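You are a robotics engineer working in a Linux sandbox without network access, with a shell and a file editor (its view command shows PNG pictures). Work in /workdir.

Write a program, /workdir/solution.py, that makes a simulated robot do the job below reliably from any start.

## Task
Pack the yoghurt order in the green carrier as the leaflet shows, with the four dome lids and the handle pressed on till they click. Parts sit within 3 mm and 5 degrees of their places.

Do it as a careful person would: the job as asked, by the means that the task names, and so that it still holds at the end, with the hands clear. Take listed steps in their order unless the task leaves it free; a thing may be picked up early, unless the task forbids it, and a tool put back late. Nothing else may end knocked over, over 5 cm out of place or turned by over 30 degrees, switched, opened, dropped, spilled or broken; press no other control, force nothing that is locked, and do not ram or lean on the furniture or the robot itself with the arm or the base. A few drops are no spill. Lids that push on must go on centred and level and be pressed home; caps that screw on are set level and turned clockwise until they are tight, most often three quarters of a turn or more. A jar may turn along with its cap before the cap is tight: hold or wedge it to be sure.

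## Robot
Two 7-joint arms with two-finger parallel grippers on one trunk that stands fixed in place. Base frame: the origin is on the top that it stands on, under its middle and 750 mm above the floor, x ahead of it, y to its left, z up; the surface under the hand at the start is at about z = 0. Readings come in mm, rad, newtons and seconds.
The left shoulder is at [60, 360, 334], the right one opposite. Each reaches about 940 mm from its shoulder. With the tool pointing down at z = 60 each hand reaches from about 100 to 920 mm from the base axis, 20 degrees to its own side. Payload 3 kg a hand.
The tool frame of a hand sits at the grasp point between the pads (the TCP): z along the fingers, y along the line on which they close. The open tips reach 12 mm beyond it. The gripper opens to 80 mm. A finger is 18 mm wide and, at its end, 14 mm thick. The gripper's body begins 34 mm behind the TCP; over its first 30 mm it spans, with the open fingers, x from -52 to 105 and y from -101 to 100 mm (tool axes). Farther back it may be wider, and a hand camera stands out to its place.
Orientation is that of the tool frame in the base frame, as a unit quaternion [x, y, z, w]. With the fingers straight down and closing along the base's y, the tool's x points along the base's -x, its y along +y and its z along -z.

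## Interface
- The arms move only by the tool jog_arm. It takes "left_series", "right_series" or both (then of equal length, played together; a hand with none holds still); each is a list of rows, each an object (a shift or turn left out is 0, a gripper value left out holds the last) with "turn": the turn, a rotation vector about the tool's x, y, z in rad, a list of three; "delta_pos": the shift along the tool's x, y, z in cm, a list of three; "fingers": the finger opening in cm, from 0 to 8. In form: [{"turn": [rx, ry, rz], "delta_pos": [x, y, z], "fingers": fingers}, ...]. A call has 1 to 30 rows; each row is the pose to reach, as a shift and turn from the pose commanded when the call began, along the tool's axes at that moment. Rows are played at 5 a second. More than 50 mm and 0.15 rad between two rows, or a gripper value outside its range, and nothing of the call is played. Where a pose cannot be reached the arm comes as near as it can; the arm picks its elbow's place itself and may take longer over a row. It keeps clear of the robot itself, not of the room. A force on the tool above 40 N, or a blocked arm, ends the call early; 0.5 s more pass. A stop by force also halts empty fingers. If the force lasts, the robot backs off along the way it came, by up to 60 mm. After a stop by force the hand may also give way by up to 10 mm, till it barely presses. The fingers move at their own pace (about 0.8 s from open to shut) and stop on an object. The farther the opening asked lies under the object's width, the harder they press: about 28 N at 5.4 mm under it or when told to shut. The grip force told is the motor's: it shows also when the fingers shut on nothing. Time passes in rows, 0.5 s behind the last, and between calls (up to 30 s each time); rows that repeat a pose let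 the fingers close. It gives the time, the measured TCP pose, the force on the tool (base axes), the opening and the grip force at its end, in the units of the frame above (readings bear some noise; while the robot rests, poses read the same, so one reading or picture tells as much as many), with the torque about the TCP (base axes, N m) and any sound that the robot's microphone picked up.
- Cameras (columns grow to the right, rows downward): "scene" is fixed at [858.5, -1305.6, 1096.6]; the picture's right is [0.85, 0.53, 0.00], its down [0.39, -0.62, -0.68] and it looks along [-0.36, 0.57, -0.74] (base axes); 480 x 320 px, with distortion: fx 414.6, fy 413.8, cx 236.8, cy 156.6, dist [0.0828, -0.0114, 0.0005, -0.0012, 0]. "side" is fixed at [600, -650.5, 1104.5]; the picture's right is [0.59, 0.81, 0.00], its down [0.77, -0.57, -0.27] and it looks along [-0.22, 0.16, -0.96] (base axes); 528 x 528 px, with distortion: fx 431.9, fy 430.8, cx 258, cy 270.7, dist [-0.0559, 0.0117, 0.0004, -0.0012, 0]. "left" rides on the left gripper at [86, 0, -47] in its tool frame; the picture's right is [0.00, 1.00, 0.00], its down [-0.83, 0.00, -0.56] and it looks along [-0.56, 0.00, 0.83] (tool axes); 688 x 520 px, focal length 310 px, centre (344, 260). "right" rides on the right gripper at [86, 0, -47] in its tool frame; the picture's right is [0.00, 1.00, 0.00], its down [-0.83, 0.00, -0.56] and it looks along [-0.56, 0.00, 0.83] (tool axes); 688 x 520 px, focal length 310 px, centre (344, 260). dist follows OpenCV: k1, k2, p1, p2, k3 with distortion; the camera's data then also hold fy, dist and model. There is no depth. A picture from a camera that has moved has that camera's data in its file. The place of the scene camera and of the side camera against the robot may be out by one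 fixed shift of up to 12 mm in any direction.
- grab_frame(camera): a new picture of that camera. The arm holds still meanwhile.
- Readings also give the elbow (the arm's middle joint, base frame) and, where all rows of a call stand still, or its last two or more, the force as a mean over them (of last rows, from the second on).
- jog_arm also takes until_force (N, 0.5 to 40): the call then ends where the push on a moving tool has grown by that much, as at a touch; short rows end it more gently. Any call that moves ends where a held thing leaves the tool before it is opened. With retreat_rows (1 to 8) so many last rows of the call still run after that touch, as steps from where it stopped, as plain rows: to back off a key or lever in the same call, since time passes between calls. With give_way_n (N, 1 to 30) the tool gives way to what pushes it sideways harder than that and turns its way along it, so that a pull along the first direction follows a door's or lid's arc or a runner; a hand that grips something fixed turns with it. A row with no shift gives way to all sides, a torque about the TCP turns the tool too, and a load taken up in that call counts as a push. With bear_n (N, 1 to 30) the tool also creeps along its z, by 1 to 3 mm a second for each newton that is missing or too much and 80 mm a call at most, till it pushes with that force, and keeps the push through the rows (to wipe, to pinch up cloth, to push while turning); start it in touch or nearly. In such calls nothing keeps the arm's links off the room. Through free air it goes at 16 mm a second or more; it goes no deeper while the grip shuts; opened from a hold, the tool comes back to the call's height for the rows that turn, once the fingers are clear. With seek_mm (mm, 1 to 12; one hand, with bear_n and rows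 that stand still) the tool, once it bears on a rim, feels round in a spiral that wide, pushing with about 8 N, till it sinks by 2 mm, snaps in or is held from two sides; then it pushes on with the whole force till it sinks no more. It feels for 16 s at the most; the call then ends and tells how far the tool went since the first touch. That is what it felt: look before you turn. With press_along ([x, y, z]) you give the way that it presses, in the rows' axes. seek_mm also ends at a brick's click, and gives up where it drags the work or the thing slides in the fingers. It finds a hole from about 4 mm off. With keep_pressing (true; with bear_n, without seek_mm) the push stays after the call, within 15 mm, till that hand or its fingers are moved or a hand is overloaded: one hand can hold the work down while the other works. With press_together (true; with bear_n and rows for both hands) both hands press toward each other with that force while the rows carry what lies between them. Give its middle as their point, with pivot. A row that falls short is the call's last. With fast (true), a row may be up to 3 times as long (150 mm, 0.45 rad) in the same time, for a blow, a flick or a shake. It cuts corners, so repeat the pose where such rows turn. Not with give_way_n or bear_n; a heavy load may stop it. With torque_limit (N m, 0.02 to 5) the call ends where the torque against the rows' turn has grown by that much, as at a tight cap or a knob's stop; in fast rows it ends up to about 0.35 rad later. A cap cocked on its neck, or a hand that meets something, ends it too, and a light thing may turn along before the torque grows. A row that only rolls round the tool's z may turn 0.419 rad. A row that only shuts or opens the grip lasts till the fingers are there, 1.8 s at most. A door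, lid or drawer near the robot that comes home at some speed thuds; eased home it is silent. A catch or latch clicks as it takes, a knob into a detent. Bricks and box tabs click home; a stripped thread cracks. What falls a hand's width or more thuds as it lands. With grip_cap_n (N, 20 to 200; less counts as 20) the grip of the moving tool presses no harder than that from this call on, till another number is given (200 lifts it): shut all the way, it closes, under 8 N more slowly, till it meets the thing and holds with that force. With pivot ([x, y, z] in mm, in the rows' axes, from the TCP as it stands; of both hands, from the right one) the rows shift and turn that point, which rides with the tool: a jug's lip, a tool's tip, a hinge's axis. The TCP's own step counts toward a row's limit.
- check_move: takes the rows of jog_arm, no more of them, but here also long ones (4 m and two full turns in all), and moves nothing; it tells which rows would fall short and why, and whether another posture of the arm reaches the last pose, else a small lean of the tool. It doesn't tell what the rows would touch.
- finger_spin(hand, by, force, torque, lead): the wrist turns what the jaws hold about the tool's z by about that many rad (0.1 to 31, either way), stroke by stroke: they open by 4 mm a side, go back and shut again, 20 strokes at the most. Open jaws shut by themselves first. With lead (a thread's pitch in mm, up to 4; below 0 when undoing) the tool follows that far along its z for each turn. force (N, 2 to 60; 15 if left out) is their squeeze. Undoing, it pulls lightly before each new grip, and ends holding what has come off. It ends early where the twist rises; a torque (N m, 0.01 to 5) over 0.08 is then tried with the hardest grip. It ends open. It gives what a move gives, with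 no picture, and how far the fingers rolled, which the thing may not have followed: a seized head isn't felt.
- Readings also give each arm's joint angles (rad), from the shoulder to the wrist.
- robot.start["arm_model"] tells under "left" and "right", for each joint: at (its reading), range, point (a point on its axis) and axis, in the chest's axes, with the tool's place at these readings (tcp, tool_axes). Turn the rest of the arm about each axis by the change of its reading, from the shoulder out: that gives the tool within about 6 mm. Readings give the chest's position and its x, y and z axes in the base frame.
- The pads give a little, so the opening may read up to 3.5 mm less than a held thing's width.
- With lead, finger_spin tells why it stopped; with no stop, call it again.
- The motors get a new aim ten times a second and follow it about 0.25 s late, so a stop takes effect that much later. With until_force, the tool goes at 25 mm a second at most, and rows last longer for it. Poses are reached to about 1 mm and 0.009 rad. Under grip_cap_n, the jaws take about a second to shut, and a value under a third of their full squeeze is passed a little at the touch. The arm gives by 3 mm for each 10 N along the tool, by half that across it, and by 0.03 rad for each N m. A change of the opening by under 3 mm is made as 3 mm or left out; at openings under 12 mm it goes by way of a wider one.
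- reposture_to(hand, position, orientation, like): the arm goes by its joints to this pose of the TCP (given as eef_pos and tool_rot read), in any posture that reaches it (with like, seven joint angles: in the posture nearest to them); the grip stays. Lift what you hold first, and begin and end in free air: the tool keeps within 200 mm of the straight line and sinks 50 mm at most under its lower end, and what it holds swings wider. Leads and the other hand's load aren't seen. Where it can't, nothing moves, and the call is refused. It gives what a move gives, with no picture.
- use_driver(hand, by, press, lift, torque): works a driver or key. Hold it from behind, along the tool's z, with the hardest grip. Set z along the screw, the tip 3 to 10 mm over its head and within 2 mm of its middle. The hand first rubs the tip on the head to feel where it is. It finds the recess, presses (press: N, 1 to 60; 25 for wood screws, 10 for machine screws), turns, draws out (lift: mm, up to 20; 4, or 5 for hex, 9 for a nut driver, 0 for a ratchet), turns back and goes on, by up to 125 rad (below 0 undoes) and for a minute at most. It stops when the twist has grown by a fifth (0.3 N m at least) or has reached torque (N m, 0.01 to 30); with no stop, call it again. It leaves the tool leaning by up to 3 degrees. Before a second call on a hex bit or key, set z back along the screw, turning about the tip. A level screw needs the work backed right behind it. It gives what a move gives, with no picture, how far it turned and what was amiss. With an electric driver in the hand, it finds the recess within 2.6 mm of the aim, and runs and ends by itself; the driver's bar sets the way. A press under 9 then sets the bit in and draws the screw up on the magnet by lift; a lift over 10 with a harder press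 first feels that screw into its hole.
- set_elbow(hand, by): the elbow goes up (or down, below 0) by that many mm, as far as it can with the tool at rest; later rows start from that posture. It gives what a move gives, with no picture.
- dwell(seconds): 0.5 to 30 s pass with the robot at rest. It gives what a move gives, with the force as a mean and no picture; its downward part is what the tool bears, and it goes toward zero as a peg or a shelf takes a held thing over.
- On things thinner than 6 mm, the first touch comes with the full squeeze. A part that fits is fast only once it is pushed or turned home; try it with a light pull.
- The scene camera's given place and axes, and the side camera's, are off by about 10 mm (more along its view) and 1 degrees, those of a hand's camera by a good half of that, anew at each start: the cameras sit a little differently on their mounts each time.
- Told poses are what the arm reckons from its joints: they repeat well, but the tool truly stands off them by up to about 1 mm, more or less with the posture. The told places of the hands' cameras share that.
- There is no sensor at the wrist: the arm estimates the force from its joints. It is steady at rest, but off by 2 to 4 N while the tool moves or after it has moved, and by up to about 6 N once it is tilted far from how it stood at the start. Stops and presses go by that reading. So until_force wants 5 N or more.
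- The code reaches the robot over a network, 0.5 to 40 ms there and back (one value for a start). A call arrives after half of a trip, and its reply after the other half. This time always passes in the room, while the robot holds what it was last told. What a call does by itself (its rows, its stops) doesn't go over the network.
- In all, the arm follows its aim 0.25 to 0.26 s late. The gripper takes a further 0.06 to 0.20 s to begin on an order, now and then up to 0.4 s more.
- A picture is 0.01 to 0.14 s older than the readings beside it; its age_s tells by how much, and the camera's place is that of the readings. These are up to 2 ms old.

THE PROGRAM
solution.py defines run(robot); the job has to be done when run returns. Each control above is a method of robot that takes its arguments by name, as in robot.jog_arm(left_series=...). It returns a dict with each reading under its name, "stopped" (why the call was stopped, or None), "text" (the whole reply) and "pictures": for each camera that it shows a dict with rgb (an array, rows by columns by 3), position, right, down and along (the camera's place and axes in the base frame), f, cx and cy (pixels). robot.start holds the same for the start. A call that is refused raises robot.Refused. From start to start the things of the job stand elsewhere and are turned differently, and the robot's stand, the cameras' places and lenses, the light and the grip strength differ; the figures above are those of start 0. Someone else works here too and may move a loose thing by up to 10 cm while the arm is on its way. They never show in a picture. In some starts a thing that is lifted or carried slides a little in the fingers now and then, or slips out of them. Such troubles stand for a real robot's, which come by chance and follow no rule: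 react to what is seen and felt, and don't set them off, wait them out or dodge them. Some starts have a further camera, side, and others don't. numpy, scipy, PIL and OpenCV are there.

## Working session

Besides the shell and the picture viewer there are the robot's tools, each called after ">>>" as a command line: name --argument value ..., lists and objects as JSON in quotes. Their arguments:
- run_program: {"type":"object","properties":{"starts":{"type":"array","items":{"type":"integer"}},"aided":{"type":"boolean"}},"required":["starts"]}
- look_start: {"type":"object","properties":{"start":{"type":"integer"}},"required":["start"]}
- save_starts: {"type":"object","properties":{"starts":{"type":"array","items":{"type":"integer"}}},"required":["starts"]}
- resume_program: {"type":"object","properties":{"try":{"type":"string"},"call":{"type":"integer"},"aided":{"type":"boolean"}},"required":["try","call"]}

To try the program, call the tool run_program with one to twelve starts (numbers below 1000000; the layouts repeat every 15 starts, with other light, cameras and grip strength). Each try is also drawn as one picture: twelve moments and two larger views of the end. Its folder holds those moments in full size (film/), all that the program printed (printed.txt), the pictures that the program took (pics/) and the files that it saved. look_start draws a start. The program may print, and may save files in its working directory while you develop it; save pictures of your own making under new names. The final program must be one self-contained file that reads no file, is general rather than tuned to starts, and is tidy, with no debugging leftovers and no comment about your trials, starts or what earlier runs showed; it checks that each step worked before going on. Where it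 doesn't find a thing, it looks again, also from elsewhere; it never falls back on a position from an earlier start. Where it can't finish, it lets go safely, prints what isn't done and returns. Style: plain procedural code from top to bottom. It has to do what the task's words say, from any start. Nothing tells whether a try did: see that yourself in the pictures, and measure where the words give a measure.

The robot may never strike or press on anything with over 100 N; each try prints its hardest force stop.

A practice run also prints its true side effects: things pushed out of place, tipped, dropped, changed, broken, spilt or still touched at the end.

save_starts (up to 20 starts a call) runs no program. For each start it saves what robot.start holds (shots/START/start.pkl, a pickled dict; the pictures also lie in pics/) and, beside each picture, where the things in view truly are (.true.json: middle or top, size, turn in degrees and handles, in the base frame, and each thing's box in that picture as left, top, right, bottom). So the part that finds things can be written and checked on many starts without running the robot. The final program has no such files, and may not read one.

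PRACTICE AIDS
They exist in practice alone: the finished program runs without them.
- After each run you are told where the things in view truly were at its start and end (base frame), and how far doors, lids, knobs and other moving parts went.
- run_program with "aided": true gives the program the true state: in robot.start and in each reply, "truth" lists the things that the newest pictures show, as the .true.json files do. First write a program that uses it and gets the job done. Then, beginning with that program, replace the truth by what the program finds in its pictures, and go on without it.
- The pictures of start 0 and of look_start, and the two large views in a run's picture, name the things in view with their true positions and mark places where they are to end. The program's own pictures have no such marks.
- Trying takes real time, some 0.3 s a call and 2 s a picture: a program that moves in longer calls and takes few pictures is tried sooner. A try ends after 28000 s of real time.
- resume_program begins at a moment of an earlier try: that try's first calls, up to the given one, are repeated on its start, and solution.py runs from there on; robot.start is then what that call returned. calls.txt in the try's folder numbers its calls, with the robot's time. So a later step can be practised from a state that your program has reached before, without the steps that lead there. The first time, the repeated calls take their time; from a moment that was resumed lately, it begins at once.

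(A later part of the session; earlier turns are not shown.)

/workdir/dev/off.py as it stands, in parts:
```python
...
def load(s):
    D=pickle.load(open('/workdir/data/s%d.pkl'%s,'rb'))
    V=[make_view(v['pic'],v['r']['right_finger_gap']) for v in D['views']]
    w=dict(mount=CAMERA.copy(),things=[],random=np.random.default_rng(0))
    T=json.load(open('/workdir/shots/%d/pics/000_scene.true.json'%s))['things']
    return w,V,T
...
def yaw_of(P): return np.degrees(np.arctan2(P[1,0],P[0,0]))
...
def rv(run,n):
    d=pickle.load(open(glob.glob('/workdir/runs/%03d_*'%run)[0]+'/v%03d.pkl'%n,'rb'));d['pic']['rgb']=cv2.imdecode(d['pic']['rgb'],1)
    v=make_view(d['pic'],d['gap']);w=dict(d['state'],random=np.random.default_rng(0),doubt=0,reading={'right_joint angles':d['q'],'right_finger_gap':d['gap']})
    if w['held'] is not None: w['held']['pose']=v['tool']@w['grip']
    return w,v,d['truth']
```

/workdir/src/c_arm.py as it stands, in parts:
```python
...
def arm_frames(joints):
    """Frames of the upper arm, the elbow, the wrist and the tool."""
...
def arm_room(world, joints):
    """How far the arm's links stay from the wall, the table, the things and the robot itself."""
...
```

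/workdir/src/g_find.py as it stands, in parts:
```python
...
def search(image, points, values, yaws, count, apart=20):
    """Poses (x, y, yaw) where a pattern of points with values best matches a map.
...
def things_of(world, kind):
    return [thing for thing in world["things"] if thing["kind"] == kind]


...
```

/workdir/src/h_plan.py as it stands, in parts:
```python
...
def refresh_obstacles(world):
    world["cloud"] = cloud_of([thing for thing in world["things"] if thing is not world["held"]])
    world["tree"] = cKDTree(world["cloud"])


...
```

View /workdir/start0/pics/000_side.png

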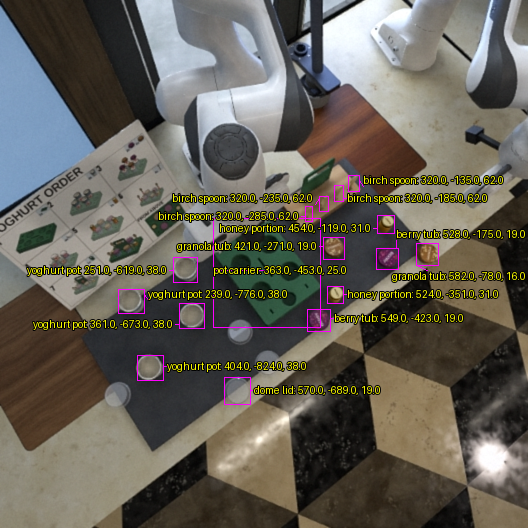

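```bash
cd /workdir; cat dev/off.py dev/rv.py dev/dry.py dev/t18.py dev/x1.py; ls runs/007_start5 | head -20; ls pics | head -50; head -c 1500 truth_all.txt
```

```text
import pickle,time,sys,json,glob
for f in sorted(glob.glob('/workdir/src/[a-y]_*.py')): exec(compile(open(f).read(),f,'exec'))
np.set_printoptions(precision=2,suppress=True,linewidth=200)
cv2.setNumThreads(1)
def load(s):
    D=pickle.load(open('/workdir/data/s%d.pkl'%s,'rb'))
    V=[make_view(v['pic'],v['r']['right_finger_gap']) for v in D['views']]
    w=dict(mount=CAMERA.copy(),things=[],random=np.random.default_rng(0))
    T=json.load(open('/workdir/shots/%d/pics/000_scene.true.json'%s))['things']
    return w,V,T
def draw(w,view,things,sc=2,ctr=None,half=None,col=(255,0,0),others=()):
    rgb=(255*(view['rgb']/255.)**0.75).astype('uint8')
    if ctr is None: M=np.array([[sc,0,0],[0,sc,0.]]);size=(int(688*sc),int(520*sc))
    else:
        u=project(w,view,np.array([ctr],float))[0];M=np.array([[sc,0,half*sc-u[0]*sc],[0,sc,half*sc-u[1]*sc]]);size=(int(2*half*sc),)*2
    im=cv2.warpAffine(rgb,M,size,flags=cv2.INTER_CUBIC)
    for t in things:
        P=carried(t['pose'],edges(t['kind'],(np.linalg.inv(t['pose'])@camera_pose(w,view))[:3,3])[0])
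        P=P[in_sight(w,view,P,[o for o in others if o is not t])]
        if len(P)==0: continue
        for u in project(w,view,P):
            u=M@np.r_[u,1]
            if np.abs(u).max()<5000: cv2.circle(im,(int(round(u[0]*16)),int(round(u[1]*16))),12,col,-1,cv2.LINE_AA,4)
    return im
def sheet(ims,n,f='/workdir/pics/m.png'):
    ims=list(ims)
    while len(ims)%n: ims.append(ims[0]*0)
    cv2.imwrite(f,np.vstack([np.hstack(ims[i:i+n]) for i in range(0,len(ims),n)])[...,::-1])
def yaw_of(P): return np.degrees(np.arctan2(P[1,0],P[0,0]))
def pk(f):
    d=pickle.load(open(f,'rb'));return make_view(d['pic'],d['r']['right_finger_gap'])
VERB=False
def trace(*a):
    if VERB: print('   ',*a)
NAME={'pot':'yoghurt pot','berry':'berry tub','granola':'granola tub','honey':'honey portion','lid':'dome lid','spoon':'birch spoon','carrier':'pot carrier'}
def report(w,T):
    out=[]
    for kind in COUNTS:
        txt=kind[:3]+':'
        for t in things_of(w,kind):
            tr=min(T,key=lambda a:norm(centre(t)-a['centre']));d=centre(t)-tr['centre']
            txt+=' %.2f'%t.get('score',0)+('(e%.1f z%.1f t%d/%d)'%(norm(d[:2]),d[2],tilt(t['pose']),tr['tilt']) if norm(d)<12 and tr['name']==NAME.get(kind) else '[%d,%d,%.0f t%d]'%(*centre(t),tilt(t['pose'])))
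        out.append(txt+' MISSING'*missing(w,kind))
    return out
def rv(run,n):
    d=pickle.load(open(glob.glob('/workdir/runs/%03d_*'%run)[0]+'/v%03d.pkl'%n,'rb'));d['pic']['rgb']=cv2.imdecode(d['pic']['rgb'],1)
    v=make_view(d['pic'],d['gap']);w=dict(d['state'],random=np.random.default_rng(0),doubt=0,reading={'right_joint angles':d['q'],'right_finger_gap':d['gap']})
    if w['held'] is not None: w['held']['pose']=v['tool']@w['grip']
    return w,v,d['truth']
exec(open('dev/off.py').read())
# rv.py run cols scale overlay views...
run,cols,sc,ov=int(sys.argv[1]),int(sys.argv[2]),float(sys.argv[3]),int(sys.argv[4]);ims=[]
for n in map(int,sys.argv[5:]):
    w,v,T=rv(run,n);th=[t for t in w['things'] if t['kind']!='leaflet']
    im=draw(w,v,th if ov else [],sc,others=th);cv2.putText(im,str(n),(4,20),0,.7,(255,255,0),2);ims.append(im)
sheet(ims,cols)
exec(open('dev/off.py').read())
KIND={v:k for k,v in NAME.items()}
def dryworld(s):
    w=pickle.load(open('data/w%d.pkl'%s,'rb'));T=json.load(open('/workdir/shots/%d/pics/000_scene.true.json'%s))['things']
    for tr in T:
        k=KIND[tr['name']]
        if missing(w,k) and min(norm(centre(t)-tr['centre']) for t in w['things'])>15: w['things'].append(dict(kind=k,pose=shift(*tr['centre'])@shift(z=-HEIGHTS[k]/2)))
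    if missing(w,'handle'):
        g=min(racked_guesses(w,'handle'),key=lambda p:p[0,3]);w['things'].append(dict(kind='handle',pose=g))
    w.update(held=None,random=np.random.default_rng(0),floor=8,doubt=0,reading={'right_joint angles':[0,-.2,0,2.4,0,1,-.8],'right_finger_gap':80})
    return w
if __name__=='__main__':
  for s in map(int,sys.argv[1:]):
    w=dryworld(s);c=things_of(w,'carrier')[0];t0=time.time();txt='%d c(%d,%d,%d) '%(s,*c['pose'][:2,3],yaw_of(c['pose']))
    for step in STEPS:
        txt+='\n   '+step[0][0]+':'
        for kind,seat in sorted(step,key=lambda a:norm((c['pose']@np.r_[a[1],1])[:2]-SHOULDER[:2])):
            refresh_obstacles(w)
            goal=dict(seat=seat,pose=c['pose']@shift(*seat));parts=[t for t in things_of(w,kind) if 'seat' not in t]
            p=plan_transfer(w,parts,[goal])
            if not p:
                txt+=' NONE(r%d,%s)'%(norm(goal['pose'][:2,3]-SHOULDER[:2]),[(*centre(t)[:2].astype(int).tolist(),int(tilt(t['pose']))) for t in parts])
                if parts: parts[0].update(goal)
                continue
            w['reading']['right_finger_gap']=OPENING[kind]
            a=find_way(w,p['joints']);w['reading']['right_joint angles']=p['joints']
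            w['held']=p['part'];w['grip']=np.linalg.inv(p['grip']);refresh_obstacles(w);w['reading']['right_finger_gap']=WIDTH[kind]
            b=find_way(w,p['place']['joints']);w['reading']['right_joint angles']=p['place']['joints'];w['held']=None
            p['part'].update(goal)
            fl=lambda q:'F' if abs(q[4])>2 else 's' if abs(q[4])>.8 else ''
            txt+=' [%.0f l%.0f d%d %s%s/%s%s]'%(p['cost'],180-tilt(p['grip']),p['place']['drop'],len(a) if a else 'X',fl(p['joints']),len(b) if b else 'X',fl(p['place']['joints']))
    print(txt.replace('\n  ',''),'%.0f s'%(time.time()-t0),flush=True)
exec(open('dev/off.py').read())
O=pickle.load(open(glob.glob('runs/%s_*/rep.pkl'%sys.argv[1])[0],'rb'))
print(len(O));txt=set()
for o in O:
    if 'refused' in o: print('REF',o['q0'],o['like']);txt.add(o['refused'])
    else:
        d=np.abs(o['q']-o['like']).max();m=np.abs(o['q']-o['q0']).max()
        if d>.12 or o['stopped'] or abs(o['dt']-.7-1.35*m)>2.5: print('d%.2f'%d,o['q0'],o['like'],o['q'],'dt %.1f/%.1f'%(o['dt'],.7+1.35*m),o['stopped'])
print(txt);print([o['text'] for o in O if 'text' in o][5])

ELBOW_LIMIT=-40
def _run(robot):
    world = dict(robot=robot, reading=robot.start, clicks=0, doubt=0, floor=50, things=[], held=None, random=np.random.default_rng(1))
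    world["aim"] = tool_pose(world)
    world['things']=[dict(kind='leaflet',pose=shift(160,-740)),dict(kind='rack',pose=shift(290,-210,8)@turn(Z,np.pi/2)),dict(kind='handle',pose=shift(260,-210,12)@turn(Z,np.pi/2))]
    refresh_obstacles(world);park_left_arm(world)
    R=world['random'];out=[];n=0;world['floor']=72
    while n<130:
        far=R.uniform()<.3
        r=R.uniform(380,550) if far else R.uniform(190,330);a=np.radians(R.uniform(-55,45))
        T=shift(60+r*np.cos(a),-360+r*np.sin(a),R.uniform(105,240))@pointing_down(R.uniform(-180,180),R.choice([0,0,10,20,30,40]))
        if hand_room(T,hand_boxes(80),world['cloud'],72)<15: continue
        q,c=best_posture(world,T[None],world['reading']['right_joint angles'])
        if c>7: continue
        way=_find_way(world,q)
        for j in way or []:
            n+=1;tool=arm_frames(j)[3];q0=np.array(world['reading']['right_joint angles']);t0=world['reading']['t']
            try: rep=robot.reposture_to(hand='right',position=list(tool[:3,3]),like=list(j),orientation=list(Rotation.from_matrix(tool[:3,:3]).as_quat()))
            except robot.Refused as e:
                out.append(dict(q0=q0,like=j,refused=str(e)));break
            world['aim']=tool;ok=note(world,rep)
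            out.append(dict(q0=q0,like=j,q=np.array(rep['right_joint angles']),dt=rep['t']-t0,stopped=rep['stopped'],text=rep['text']))
            if not ok: break
    _pk.dump(out,open('rep.pkl','wb'))
calls.txt
film
film.png
log.txt
pics
printed.txt
solution.py
v000.pkl
v001.pkl
v002.pkl
v003.pkl
v004.pkl
v005.pkl
v006.pkl
v007.pkl
v008.pkl
v009.pkl
v010.pkl
v011.pkl
v012.pkl
leaf.png
leaf6.png
m.png
m2.png
scene_all.png
side_all0.png
side_all1.png
==  0 [559.5, -32.0, 321.0] [353.2, -507.8, 353.1] [-0.001, 1.0, 0.0, 0.0] [('scene', 414.6), ('right', 309.6), ('left', 309.6), ('side', 431.9)] [-0.0, -0.0, 333.9]
   berry tub [549, -423, 19] 169.0 0 [8.0, 30.0] 
   berry tub [528, -175, 19] -81.0 0 [8.0, 30.0] 
   birch spoon [320, -285, 62] 90.0 0 [12.0, 112.0] 
   birch spoon [320, -235, 62] 90.0 0 [12.0, 112.0] 
   birch spoon [320, -185, 62] 90.0 0 [12.0, 112.0] 
   birch spoon [320, -135, 62] 90.0 0 [12.0, 112.0] 
   dome lid [570, -689, 19] 67.0 14 [-2.0, 40.0] 
   granola tub [582, -78, 16] 133.0 13 [-4.0, 35.0] 
   granola tub [421, -271, 19] -105.0 0 [8.0, 30.0] 
   honey portion [454, -119, 31] -180.0 0 [8.0, 53.0] 
   honey portion [524, -351, 31] -13.0 0 [8.0, 53.0] 
   pot carrier [363, -453, 25] 180.0 0 [8.0, 42.0] 
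   yoghurt pot [239, -776, 38] -170.0 0 [8.0, 68.0] 
   yoghurt pot [251, -619, 38] -94.0 0 [8.0, 68.0] 
   yoghurt pot [361, -673, 38] 96.0 0 [8.0, 68.0] 
   yoghurt pot [404, -824, 38] -175.0 0 [8.0, 68.0] 
==  1 [554.3, -80.7, 297.2] [433.3, -513.3, 333.7] [0.0, 1.0, -0.001, 0.0] [('scene', 325.3), ('right', 309.6), ('left', 309.6), ('side', 621.6)] [0.0, 0.1, 333.9]
   berry tub [378, -301, 19] -59.0 0 [8.0, 30.0] 
   berry tub [367, -134, 19] -80.0 0 [8.0, 30.0] 
   birch spoon [296, -299, 62] 94.0 0 [12.0, 112.0] 
   birch spoon [292, -249, 62] 94.0 0 [12.0, 112.0] 
   birch spoon [289, -199, 62] 94.0 0 [12.0, 112.0] 
   birch spoon [285, -149, 62] 94.0 0 [12.0, 112.0] 
   dome lid [566, -5
```

View /workdir/pics/leaf.png

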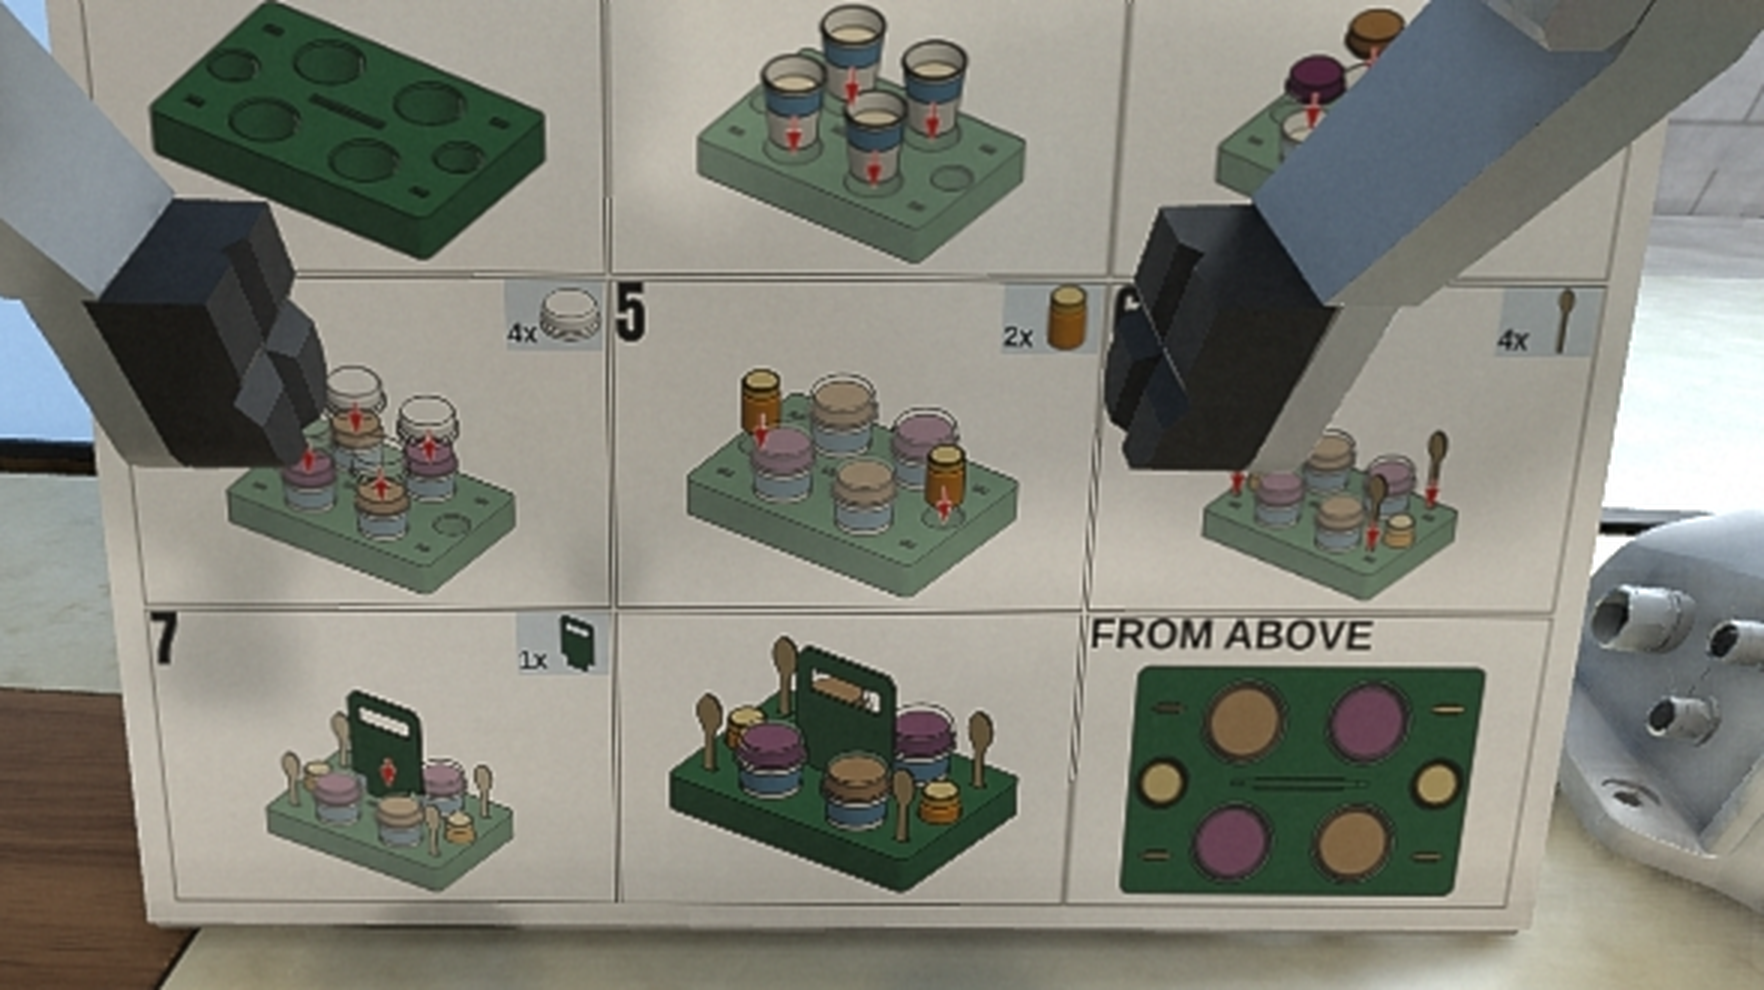

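View /workdir/runs/007_start5/film.png

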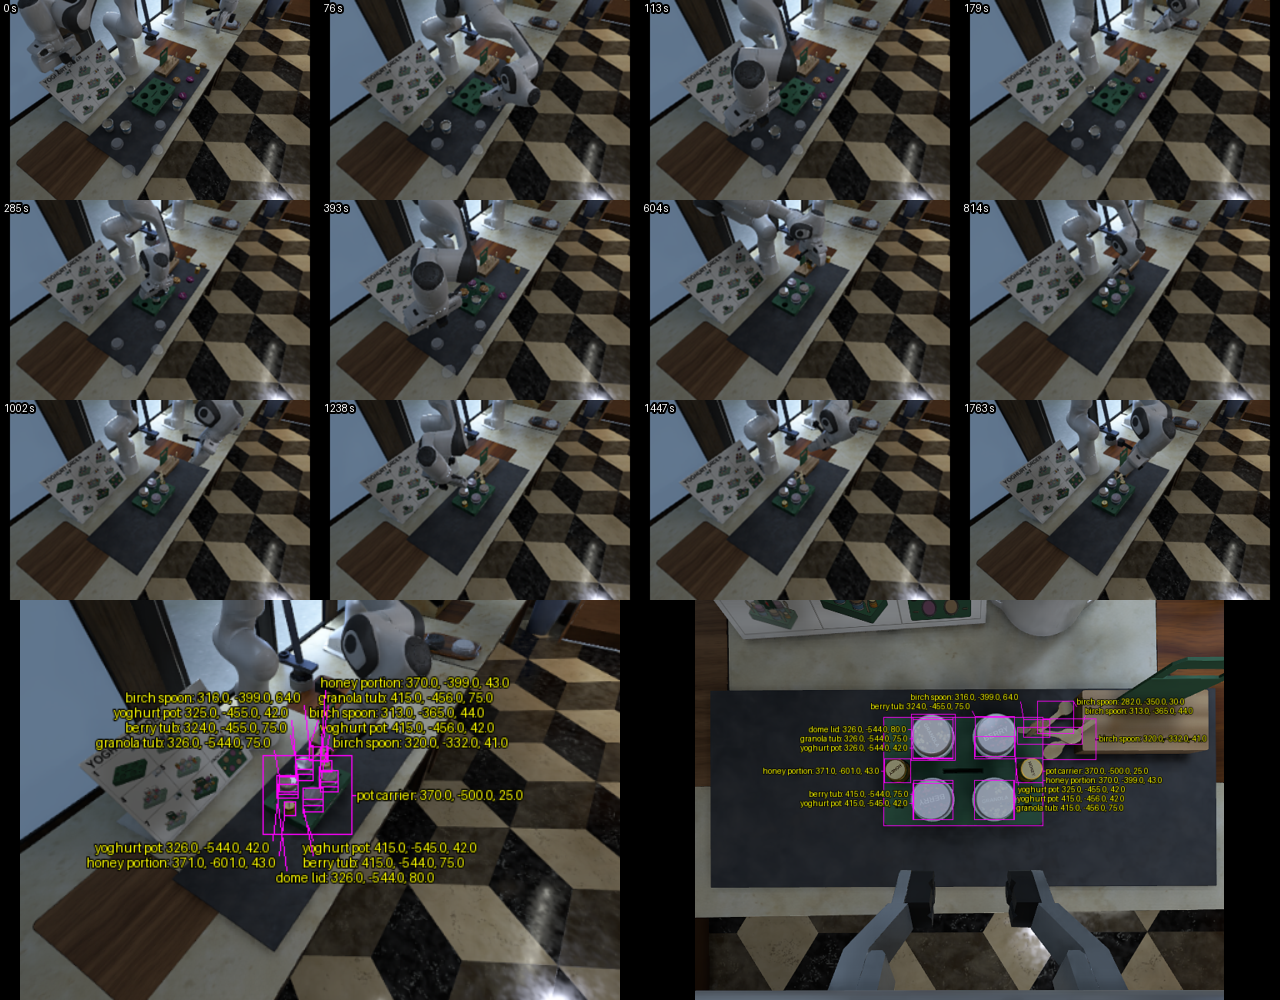

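```bash
cd /workdir; cat > dev/t19.py <<'E'
exec(open('dev/off.py').read())
import re
O=pickle.load(open(glob.glob('runs/008_*/rep.pkl')[0],'rb'))
D=[]
for o in O:
    if 'text' in o:
        m=re.search(r'right_elbow: (\[.*?\])',o['text'])
        e=np.array(eval(m.group(1)));u,el,wr,t=arm_frames(o['q'])
        D.append(np.r_[e,e-el[:3,3],o['q']])
D=np.array(D)
print(np.abs(D[:,3:6]).max(0))
print(D[np.argsort(D[:,0])[:6]])
print(O[5].get('text'))
E
python3 dev/t19.py; grep -n "blocked" -B12 -A3 runs/007_start5/log.txt | cut -c1-220; cat runs/007_start5/printed.txt
```

```text
[0.74 0.91 0.67]
[[-128.8  -351.    599.9    -0.17    0.4    -0.57   -0.08   -0.87   -0.07    2.75   -1.8     0.42   -0.29]
 [ -93.1  -491.    591.     -0.47   -0.27   -0.44    0.56   -0.9    -0.36    2.68   -1.5     1.15   -0.55]
 [ -67.9  -436.1   625.     -0.07   -0.03    0.25    0.3    -0.69   -0.43    2.7    -0.54    1.43   -0.81]
 [ -52.   -185.    586.      0.28    0.33   -0.08   -0.81   -0.9     0.51    2.63    0.51    1.87    0.  ]
 [  -4.   -441.    644.1     0.27   -0.19    0.26    0.44   -0.5    -0.59    2.83   -1.12    0.24   -1.08]
 [   6.1  -207.    618.1     0.27    0.09    0.64   -0.8    -0.63    0.96    2.71    1.36    0.68    0.97]]
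t: 16.9
left_eef_pos: [499.9, 350.3, 348.9]
left_tool_rot: [0.0, 1.0, 0.0, 0.0]
left_contact_force: [0.4, -1.6, -0.7]
left_wrist_torque: [0.2, -0.01, 0.16]
left_finger_gap: 80.0
left_finger_force: 0.0
left_joint angles: [0.278, -0.347, -0.237, 2.386, -0.091, 1.096, 0.096]
left_elbow: [33.9, 387.0, 658.1]
right_eef_pos: [496.3, -422.7, 221.8]
right_tool_rot: [0.754, -0.421, 0.471, 0.18]
right_contact_force: [2.5, -0.7, -0.6]
right_wrist_torque: [-0.28, 0.11, -0.06]
right_finger_gap: 80.0
right_finger_force: 0.0
right_joint angles: [1.759, 0.927, -1.789, 2.7, -1.6, -0.03, -0.323]
right_elbow: [93.9, -107.0, 538.1]
chest position: [-0.1, -0.1, 334.1]
chest axes: [[1.0, 0.0, 0.0], [0.0, 1.0, 0.0], [0.0, 0.0, 1.0]]
1117-1703.0 c1345    view 547
1118-1704.2 c1347    view 548
1119-1705.5 c1349    view 549
1120-1706.9 c1351    view 550
1121-1708.3 c1353    view 551
1122-1710.7 c1355    view 552
1123-1711.9 c1357    view 553
1124-1711.9 c1357 carrier 0.55 910 [ 0.   0.1 -0.2]
1125-1711.9 c1357 cands spoon [(np.float64(0.2), 264, -283, 62)]
1126-1711.9 c1357 no plan
1127-1717.3 c1360    view 554
1128-1720.7 c1362    view 555
1129:1724.9 c1363    ! stopped (right hand): the arm was blocked (upper arm on something outside); the commanded pose is now the meas None [-38.1 -32.8  25.9] 
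1130:1726.0 c1364    ! stopped (right hand): the arm was blocked; the commanded pose is now the measured one None [ 11.8 -32.4  16.1] 
1131-1728.4 c1366    view 556
1132-1728.4 c1366 gone spoon [ 263.6 -283.8   62.1] 0.02
1133-1728.4 c1366 cands spoon [(np.float64(0.23), 260, -138, 63)]
Not packed: spoon, spoon, spoon, handle
t 1763 real 1261 views 570 elbow -140
```

```bash
cd /workdir; sed -n '1358,1368p' runs/007_start5/calls.txt | cut -c1-420; cat > dev/t19.py <<'E'
exec(open('dev/off.py').read())
w,v,T=rv(7,555);refresh_obstacles(w)
q=np.array(w['reading']['right_joint angles']);print(q,arm_room(w,q),arm_frames(q)[1][:3,3])
print([ (t['pose'][:3,3],yaw_of(t['pose'])) for t in things_of(w,'leaflet')])
w,v,T=rv(7,556);refresh_obstacles(w)
q=np.array(w['reading']['right_joint angles']);print(q,arm_room(w,q),arm_frames(q)[1][:3,3])
E
python3 dev/t19.py; ls runs/007_start5/film; ls runs/007_start5/pics | tail -3
```

```text
1358 1715.9 s reposture_to
1359 1717.3 s reposture_to
1360 1717.3 s grab_frame
1361 1720.7 s reposture_to
1362 1720.7 s grab_frame
1363 1724.9 s reposture_to
1364 1726.0 s reposture_to
1365 1728.4 s reposture_to
1366 1728.4 s grab_frame
1367 1731.8 s reposture_to
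1368 1734.7 s reposture_to
[ 1.93 -1.39 -1.05  2.82 -0.99  1.99  0.09] 89.86525404168168 [ 233.36 -618.75  432.27]
[(array([ 128.11, -680.46,    0.  ]), np.float64(3.0000000000000004))]
[ 1.16 -1.38 -1.18  2.82 -0.71  1.55  1.46] 49.62976679531718 [   6.84 -669.41  424.02]
00_0s.png
01_76s.png
02_113s.png
03_179s.png
04_285s.png
05_393s.png
06_604s.png
07_814s.png
08_1002s.png
09_1238s.png
10_1447s.png
11_1763s.png
994_right.png
997_right.json
997_right.png
```

```bash
cd /workdir; grep -n "PLAN" runs/007_start5/log.txt | cut -c1-150 | head -40; awk 'NR>=560 && NR<=660' runs/007_start5/log.txt | cut -c1-130 | grep -v carrier | head -70
```

```text
29:  48.1 c37 PLAN pot (45, 45, 4) [ 376.9 -778.8   38.1] 0.07 cost 2.49 lean 20.00 drop 0 True
55: 113.4 c73 PLAN pot (45, 45, 4) [ 534.4 -499.7   38.3] 0.36 cost 2.87 lean 20.00 drop 0 True
74: 143.7 c91 PLAN pot (-45, 45, 4) [ 234.  -563.6   38.2] 0.32 cost 1.82 lean 30.00 drop 0 True
98: 189.0 c128 PLAN pot (-45, 45, 4) [ 438.2 -777.5   38.3] 0.31 cost 2.30 lean 10.00 drop 0 True
117: 221.6 c146 PLAN pot (45, -45, 4) [ 288.9 -820.8   38.1] 0.03 cost 0.85 lean 0.00 drop 0 True
136: 247.8 c164 PLAN pot (-45, -45, 4) [ 234.2 -564.    38.3] 0.60 cost 3.81 lean 10.00 drop 0 True
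162: 294.9 c190 PLAN berry (45, 45, 56.5) [ 494.5 -244.6   19.3] 0.67 cost 2.23 lean 20.00 drop 0 True
183: 318.6 c209 PLAN granola (-45, 45, 56.5) [ 420.4 -299.8   19.1] 1.17 cost 1.52 lean 10.00 drop 0 True
204: 341.1 c228 PLAN granola (45, -45, 56.5) [508.2 -55.2  15.8] 16.48 cost 1.27 lean 0.00 drop 0 True
245: 393.5 c277 PLAN berry (-45, -45, 56.5) [ 520.7 -401.7   19.1] 0.98 cost 1.49 lean 0.00 drop 0 True
266: 418.1 c296 PLAN lid (45, 45, 58.5) [ 385.8 -867.8   19.7] 0.97 cost 2.30 lean 20.00 drop 0 True
301: 455.1 c323 PLAN lid (-45, 45, 58.5) [ 515.6 -656.8   19.7] 0.75 cost 1.49 lean 10.00 drop 0 True
324: 481.0 c343 PLAN lid (45, -45, 58.5) [ 580.8 -784.5   16.8] 10.25 cost 0.94 lean 0.00 drop 0 True
347: 507.9 c362 PLAN lid (-45, -45, 58.5) [ 522.8 -944.1   17.7] 11.52 cost 0.94 lean 0.00 drop 0 True
382: 544.3 c388 PLAN honey (101, 0, 12) [ 501.3 -142.9   31.7] 0.88 cost 4.41 lean 10.00 drop 0 True
406: 635.4 c424 PLAN honey (101, 0, 12) [ 295.5 -780.3   32. ] 2.25 cost 5.08 lean 20.00 drop 0 True
429: 724.0 c457 PLAN honey (-101, 0, 12) [390.3 -68.5  31.1] 0.93 cost 2.10 lean 0.00 drop 0 True
448: 752.4 c476 PLAN spoon (101, 55, 4) [ 320.5 -285.    63.1] 0.21 cost 8.22 lean 30.00 drop 16 True
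550: 879.7 c590 PLAN spoon (101, 55, 4) [ 320.1 -234.8   63. ] 0.49 cost 9.31 lean 30.00 drop 16 True
655:1006.3 c703 PLAN spoon (101, 55, 4) [ 320.  -185.1   62.8] 0.64 cost 9.53 lean 50.00 drop 8 True
759:1124.0 c813 PLAN spoon (101, 55, 4) [ 320.3 -134.7   62.7] 0.47 cost 7.77 lean 40.00 drop 8 True
 897.5 c602 held 0.47 64 [ 0.5 -0.1  1.2] [0.2 2.  0.1]
 898.9 c604    view 215
 898.9 c604 held 0.46 64 [-0.1  0.  -0.2] [-0.   0.2  0. ]
 901.4 c606    ! stopped in row 5 (right hand): the force on the tool changed by as much as was asked; the commanded pose now l No
 901.4 c606 inserted 13.19 [-0.5, -0.5, 3.0] 23.00
 902.5 c608    view 216
 902.5 c608 held 0.48 64 [ 0.4 -0.  -0.4] [-0.1  0.7 -0. ]
 903.6 c610    view 217
 903.6 c610 held 0.44 64 [ 0.3 -0.  -0.2] [-0.1  0.8 -0. ]
 906.1 c612    ! stopped in row 6 (right hand): the force on the tool changed by as much as was asked; the commanded pose now l No
 906.1 c612 inserted 13.82 [0.4, -1.6, 2.3] 23.00
 907.3 c614    view 218
 907.3 c614 held 0.43 64 [ 0.3 -0.2 -0.1] [0.3 0.5 0.1]
 908.4 c616    view 219
 908.4 c616 held 0.43 64 [ 0.9 -0.1 -0.1] [ 0.   2.2 -0. ]
 910.8 c618    ! stopped in row 4 (right hand): the force on the tool changed by as much as was asked; the commanded pose now l No
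 910.8 c618 inserted 14.33 [-0.2, -0.4, 2.8] 23.00
 911.9 c620    view 220
 911.9 c620 held 0.38 64 [-0.3 -0.   1.3] [0.2 1.  0. ]
 913.0 c622    view 221
 913.0 c622 held 0.36 64 [-0.   0.  -0.2] [-0.2  0.4 -0.1]
 915.4 c624    ! stopped in row 5 (right hand): the force on the tool changed by as much as was asked; the commanded pose now l No
 915.4 c624 inserted 13.16 [0.1, -0.5, 2.6] 23.00
 918.8 c628    view 222
 922.9 c631    view 223
 927.7 c634    view 224
 927.7 c634 cands spoon [(np.float64(0.2), 319, -287, 63), (np.float64(0.2), 322, -235, 63)]
 931.5 c636    view 225
 931.5 c636 held 0.40 64 [-0.3 -0.6  0.1] [ 0.4 -5.1  0.2]
 932.9 c638    view 226
 932.9 c638 held 0.42 64 [ 0.4 -0.  -0.2] [-0.  -0.  -0.1]
 935.5 c640    ! stopped in row 6 (right hand): the force on the tool changed by as much as was asked; the commanded pose now l No
 935.5 c640 inserted 11.74 [-0.1, -1.1, 2.2] 23.00
 936.9 c642    view 227
 936.9 c642 held 0.41 64 [-0.   0.2 -1.9] [0.5 2.1 0.2]
 938.0 c644    view 228
 938.0 c644 held 0.42 64 [ 0.9 -0.1  0.2] [0.  2.2 0. ]
 940.6 c646    ! stopped in row 6 (right hand): the force on the tool changed by as much as was asked; the commanded pose now l No
 940.6 c646 inserted 12.91 [-0.3, -1.5, 1.9] 23.00
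 941.8 c648    view 229
 941.8 c648 held 0.37 64 [0.2 0.1 0.1] [-0.1  0.7 -0. ]
 942.9 c650    view 230
 942.9 c650 held 0.40 64 [-0.1  0.1 -0.1] [-0.1 -0.8  0. ]
 945.6 c652    ! stopped in row 6 (right hand): the force on the tool changed by as much as was asked; the commanded pose now l No
 945.6 c652 inserted 12.95 [-0.9, -0.1, 1.4] 23.00
 946.7 c654    view 231
 946.7 c654 held 0.37 64 [0.3 0.2 0.6] [-0.3  1.8 -0.1]
 947.9 c656    view 232
 947.9 c656 held 0.36 64 [ 0.1 -0.   0.1] [-0.1  1.1 -0. ]
 950.6 c658    ! stopped in row 6 (right hand): the force on the tool changed by as much as was asked; the commanded pose now l No
 950.6 c658 inserted 11.55 [-1.1, -0.7, 2.9] 23.00
 956.0 c662    view 233
 958.2 c664    view 234
 964.1 c667    view 235
 964.1 c667 cands spoon [(np.float64(0.21), 321, -234, 63), (np.float64(0.15), 321, -284, 63), (np.float64(0.08), 255, -137, 63)]
 964.1 c667 LOST 23.00
 966.2 c668    ! None thud [-0.1 -0.   0.2] [-1.8 -1.5  1.1  2.8  1.1  2.1  0.2]
 970.8 c671    view 236
 975.5 c674    view 237
 981.4 c678    view 238
 981.4 c678 cands spoon [(np.float64(0.16), 320, -284, 63), (np.float64(0.13), 264, -285, 63)]
 985.5 c680    view 239
 987.9 c682    view 240
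 990.1 c684    view 241
 994.4 c687    view 242
 996.1 c689    view 243
 997.7 c691    view 244
 999.4 c693    view 245
1001.1 c695    view 246
1002.4 c697    view 247
```

```bash
cd /workdir; awk 'NR>=448 && NR<=470' runs/007_start5/log.txt | cut -c1-130;awk 'NR>=550 && NR<=560' runs/007_start5/log.txt | cut -c1-130; python3 dev/rv.py 7 2 1 0 210 212 213 215
```

```text
 752.4 c476 PLAN spoon (101, 55, 4) [ 320.5 -285.    63.1] 0.21 cost 8.22 lean 30.00 drop 16 True
 760.7 c480    view 171
 760.7 c480 see 0.40 56 [-0.6  0.1 -1.2] 0.05 err [-0.1  0.1 -0. ] tilt 0
 762.5 c482    view 172
 762.5 c482 see 0.49 56 [-0.   0.1  0.1] 0.39 err [-0.1  0.2  0. ] tilt 0
 766.0 c484 gripped 23.00
 767.5 c485 lifted 23.00
 767.5 c486    view 173
 767.5 c486 held 0.45 68 [ 0.8  0.1 -1.3] [ 0.3  3.3 -0.1]
 769.0 c488    view 174
 769.0 c488 held 0.48 67 [ 0.2  0.  -0.2] [0.  0.6 0. ]
 769.0 c488 carrier 0.55 37 [-0.4  0.1 -0.1]
 770.5 c490    view 175
 770.5 c490 held 0.54 67 [ 0.7 -0.1 -0.5] [0. 2. 0.]
 770.5 c490 carrier 0.47 39 [-0.1 -0.2  0.2]
 772.8 c492    ! stopped in row 5 (right hand): the force on the tool changed by as much as was asked; the commanded pose now l No
 772.8 c492 inserted 14.26 [-1.3, -2.0, 1.3] 23.00
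 773.9 c494    view 176
 773.9 c494 held 0.52 67 [ 0.3 -0.1 -0.2] [-0.   1.7  0. ]
 773.9 c494 carrier 0.46 36 [ 0.1 -0.1 -0.4]
 775.1 c496    view 177
 775.1 c496 held 0.52 67 [-0.5  0.   0.3] [-0.  -0.3 -0. ]
 775.1 c496 carrier 0.50 35 [-0.6  0.1  0.4]
 879.7 c590 PLAN spoon (101, 55, 4) [ 320.1 -234.8   63. ] 0.49 cost 9.31 lean 30.00 drop 16 True
 888.9 c594    view 211
 888.9 c594 see 0.39 56 [ 0.3 -0.5 -0.2] 0.55 err [ 0.4 -0.2  0.7] tilt 0
 890.6 c596    view 212
 890.6 c596 see 0.47 56 [-0.2  0.3 -0.1] 0.33 err [0.2 0.  0.7] tilt 0
 894.1 c598 gripped 23.00
 895.8 c599 lifted 23.00
 895.8 c600    view 213
 895.8 c600 held 0.47 64 [ 1.5 -0.2  1. ] [0.5 3.9 0.3]
 897.5 c602    view 214
 897.5 c602 held 0.47 64 [ 0.5 -0.1  1.2] [0.2 2.  0.1]
```

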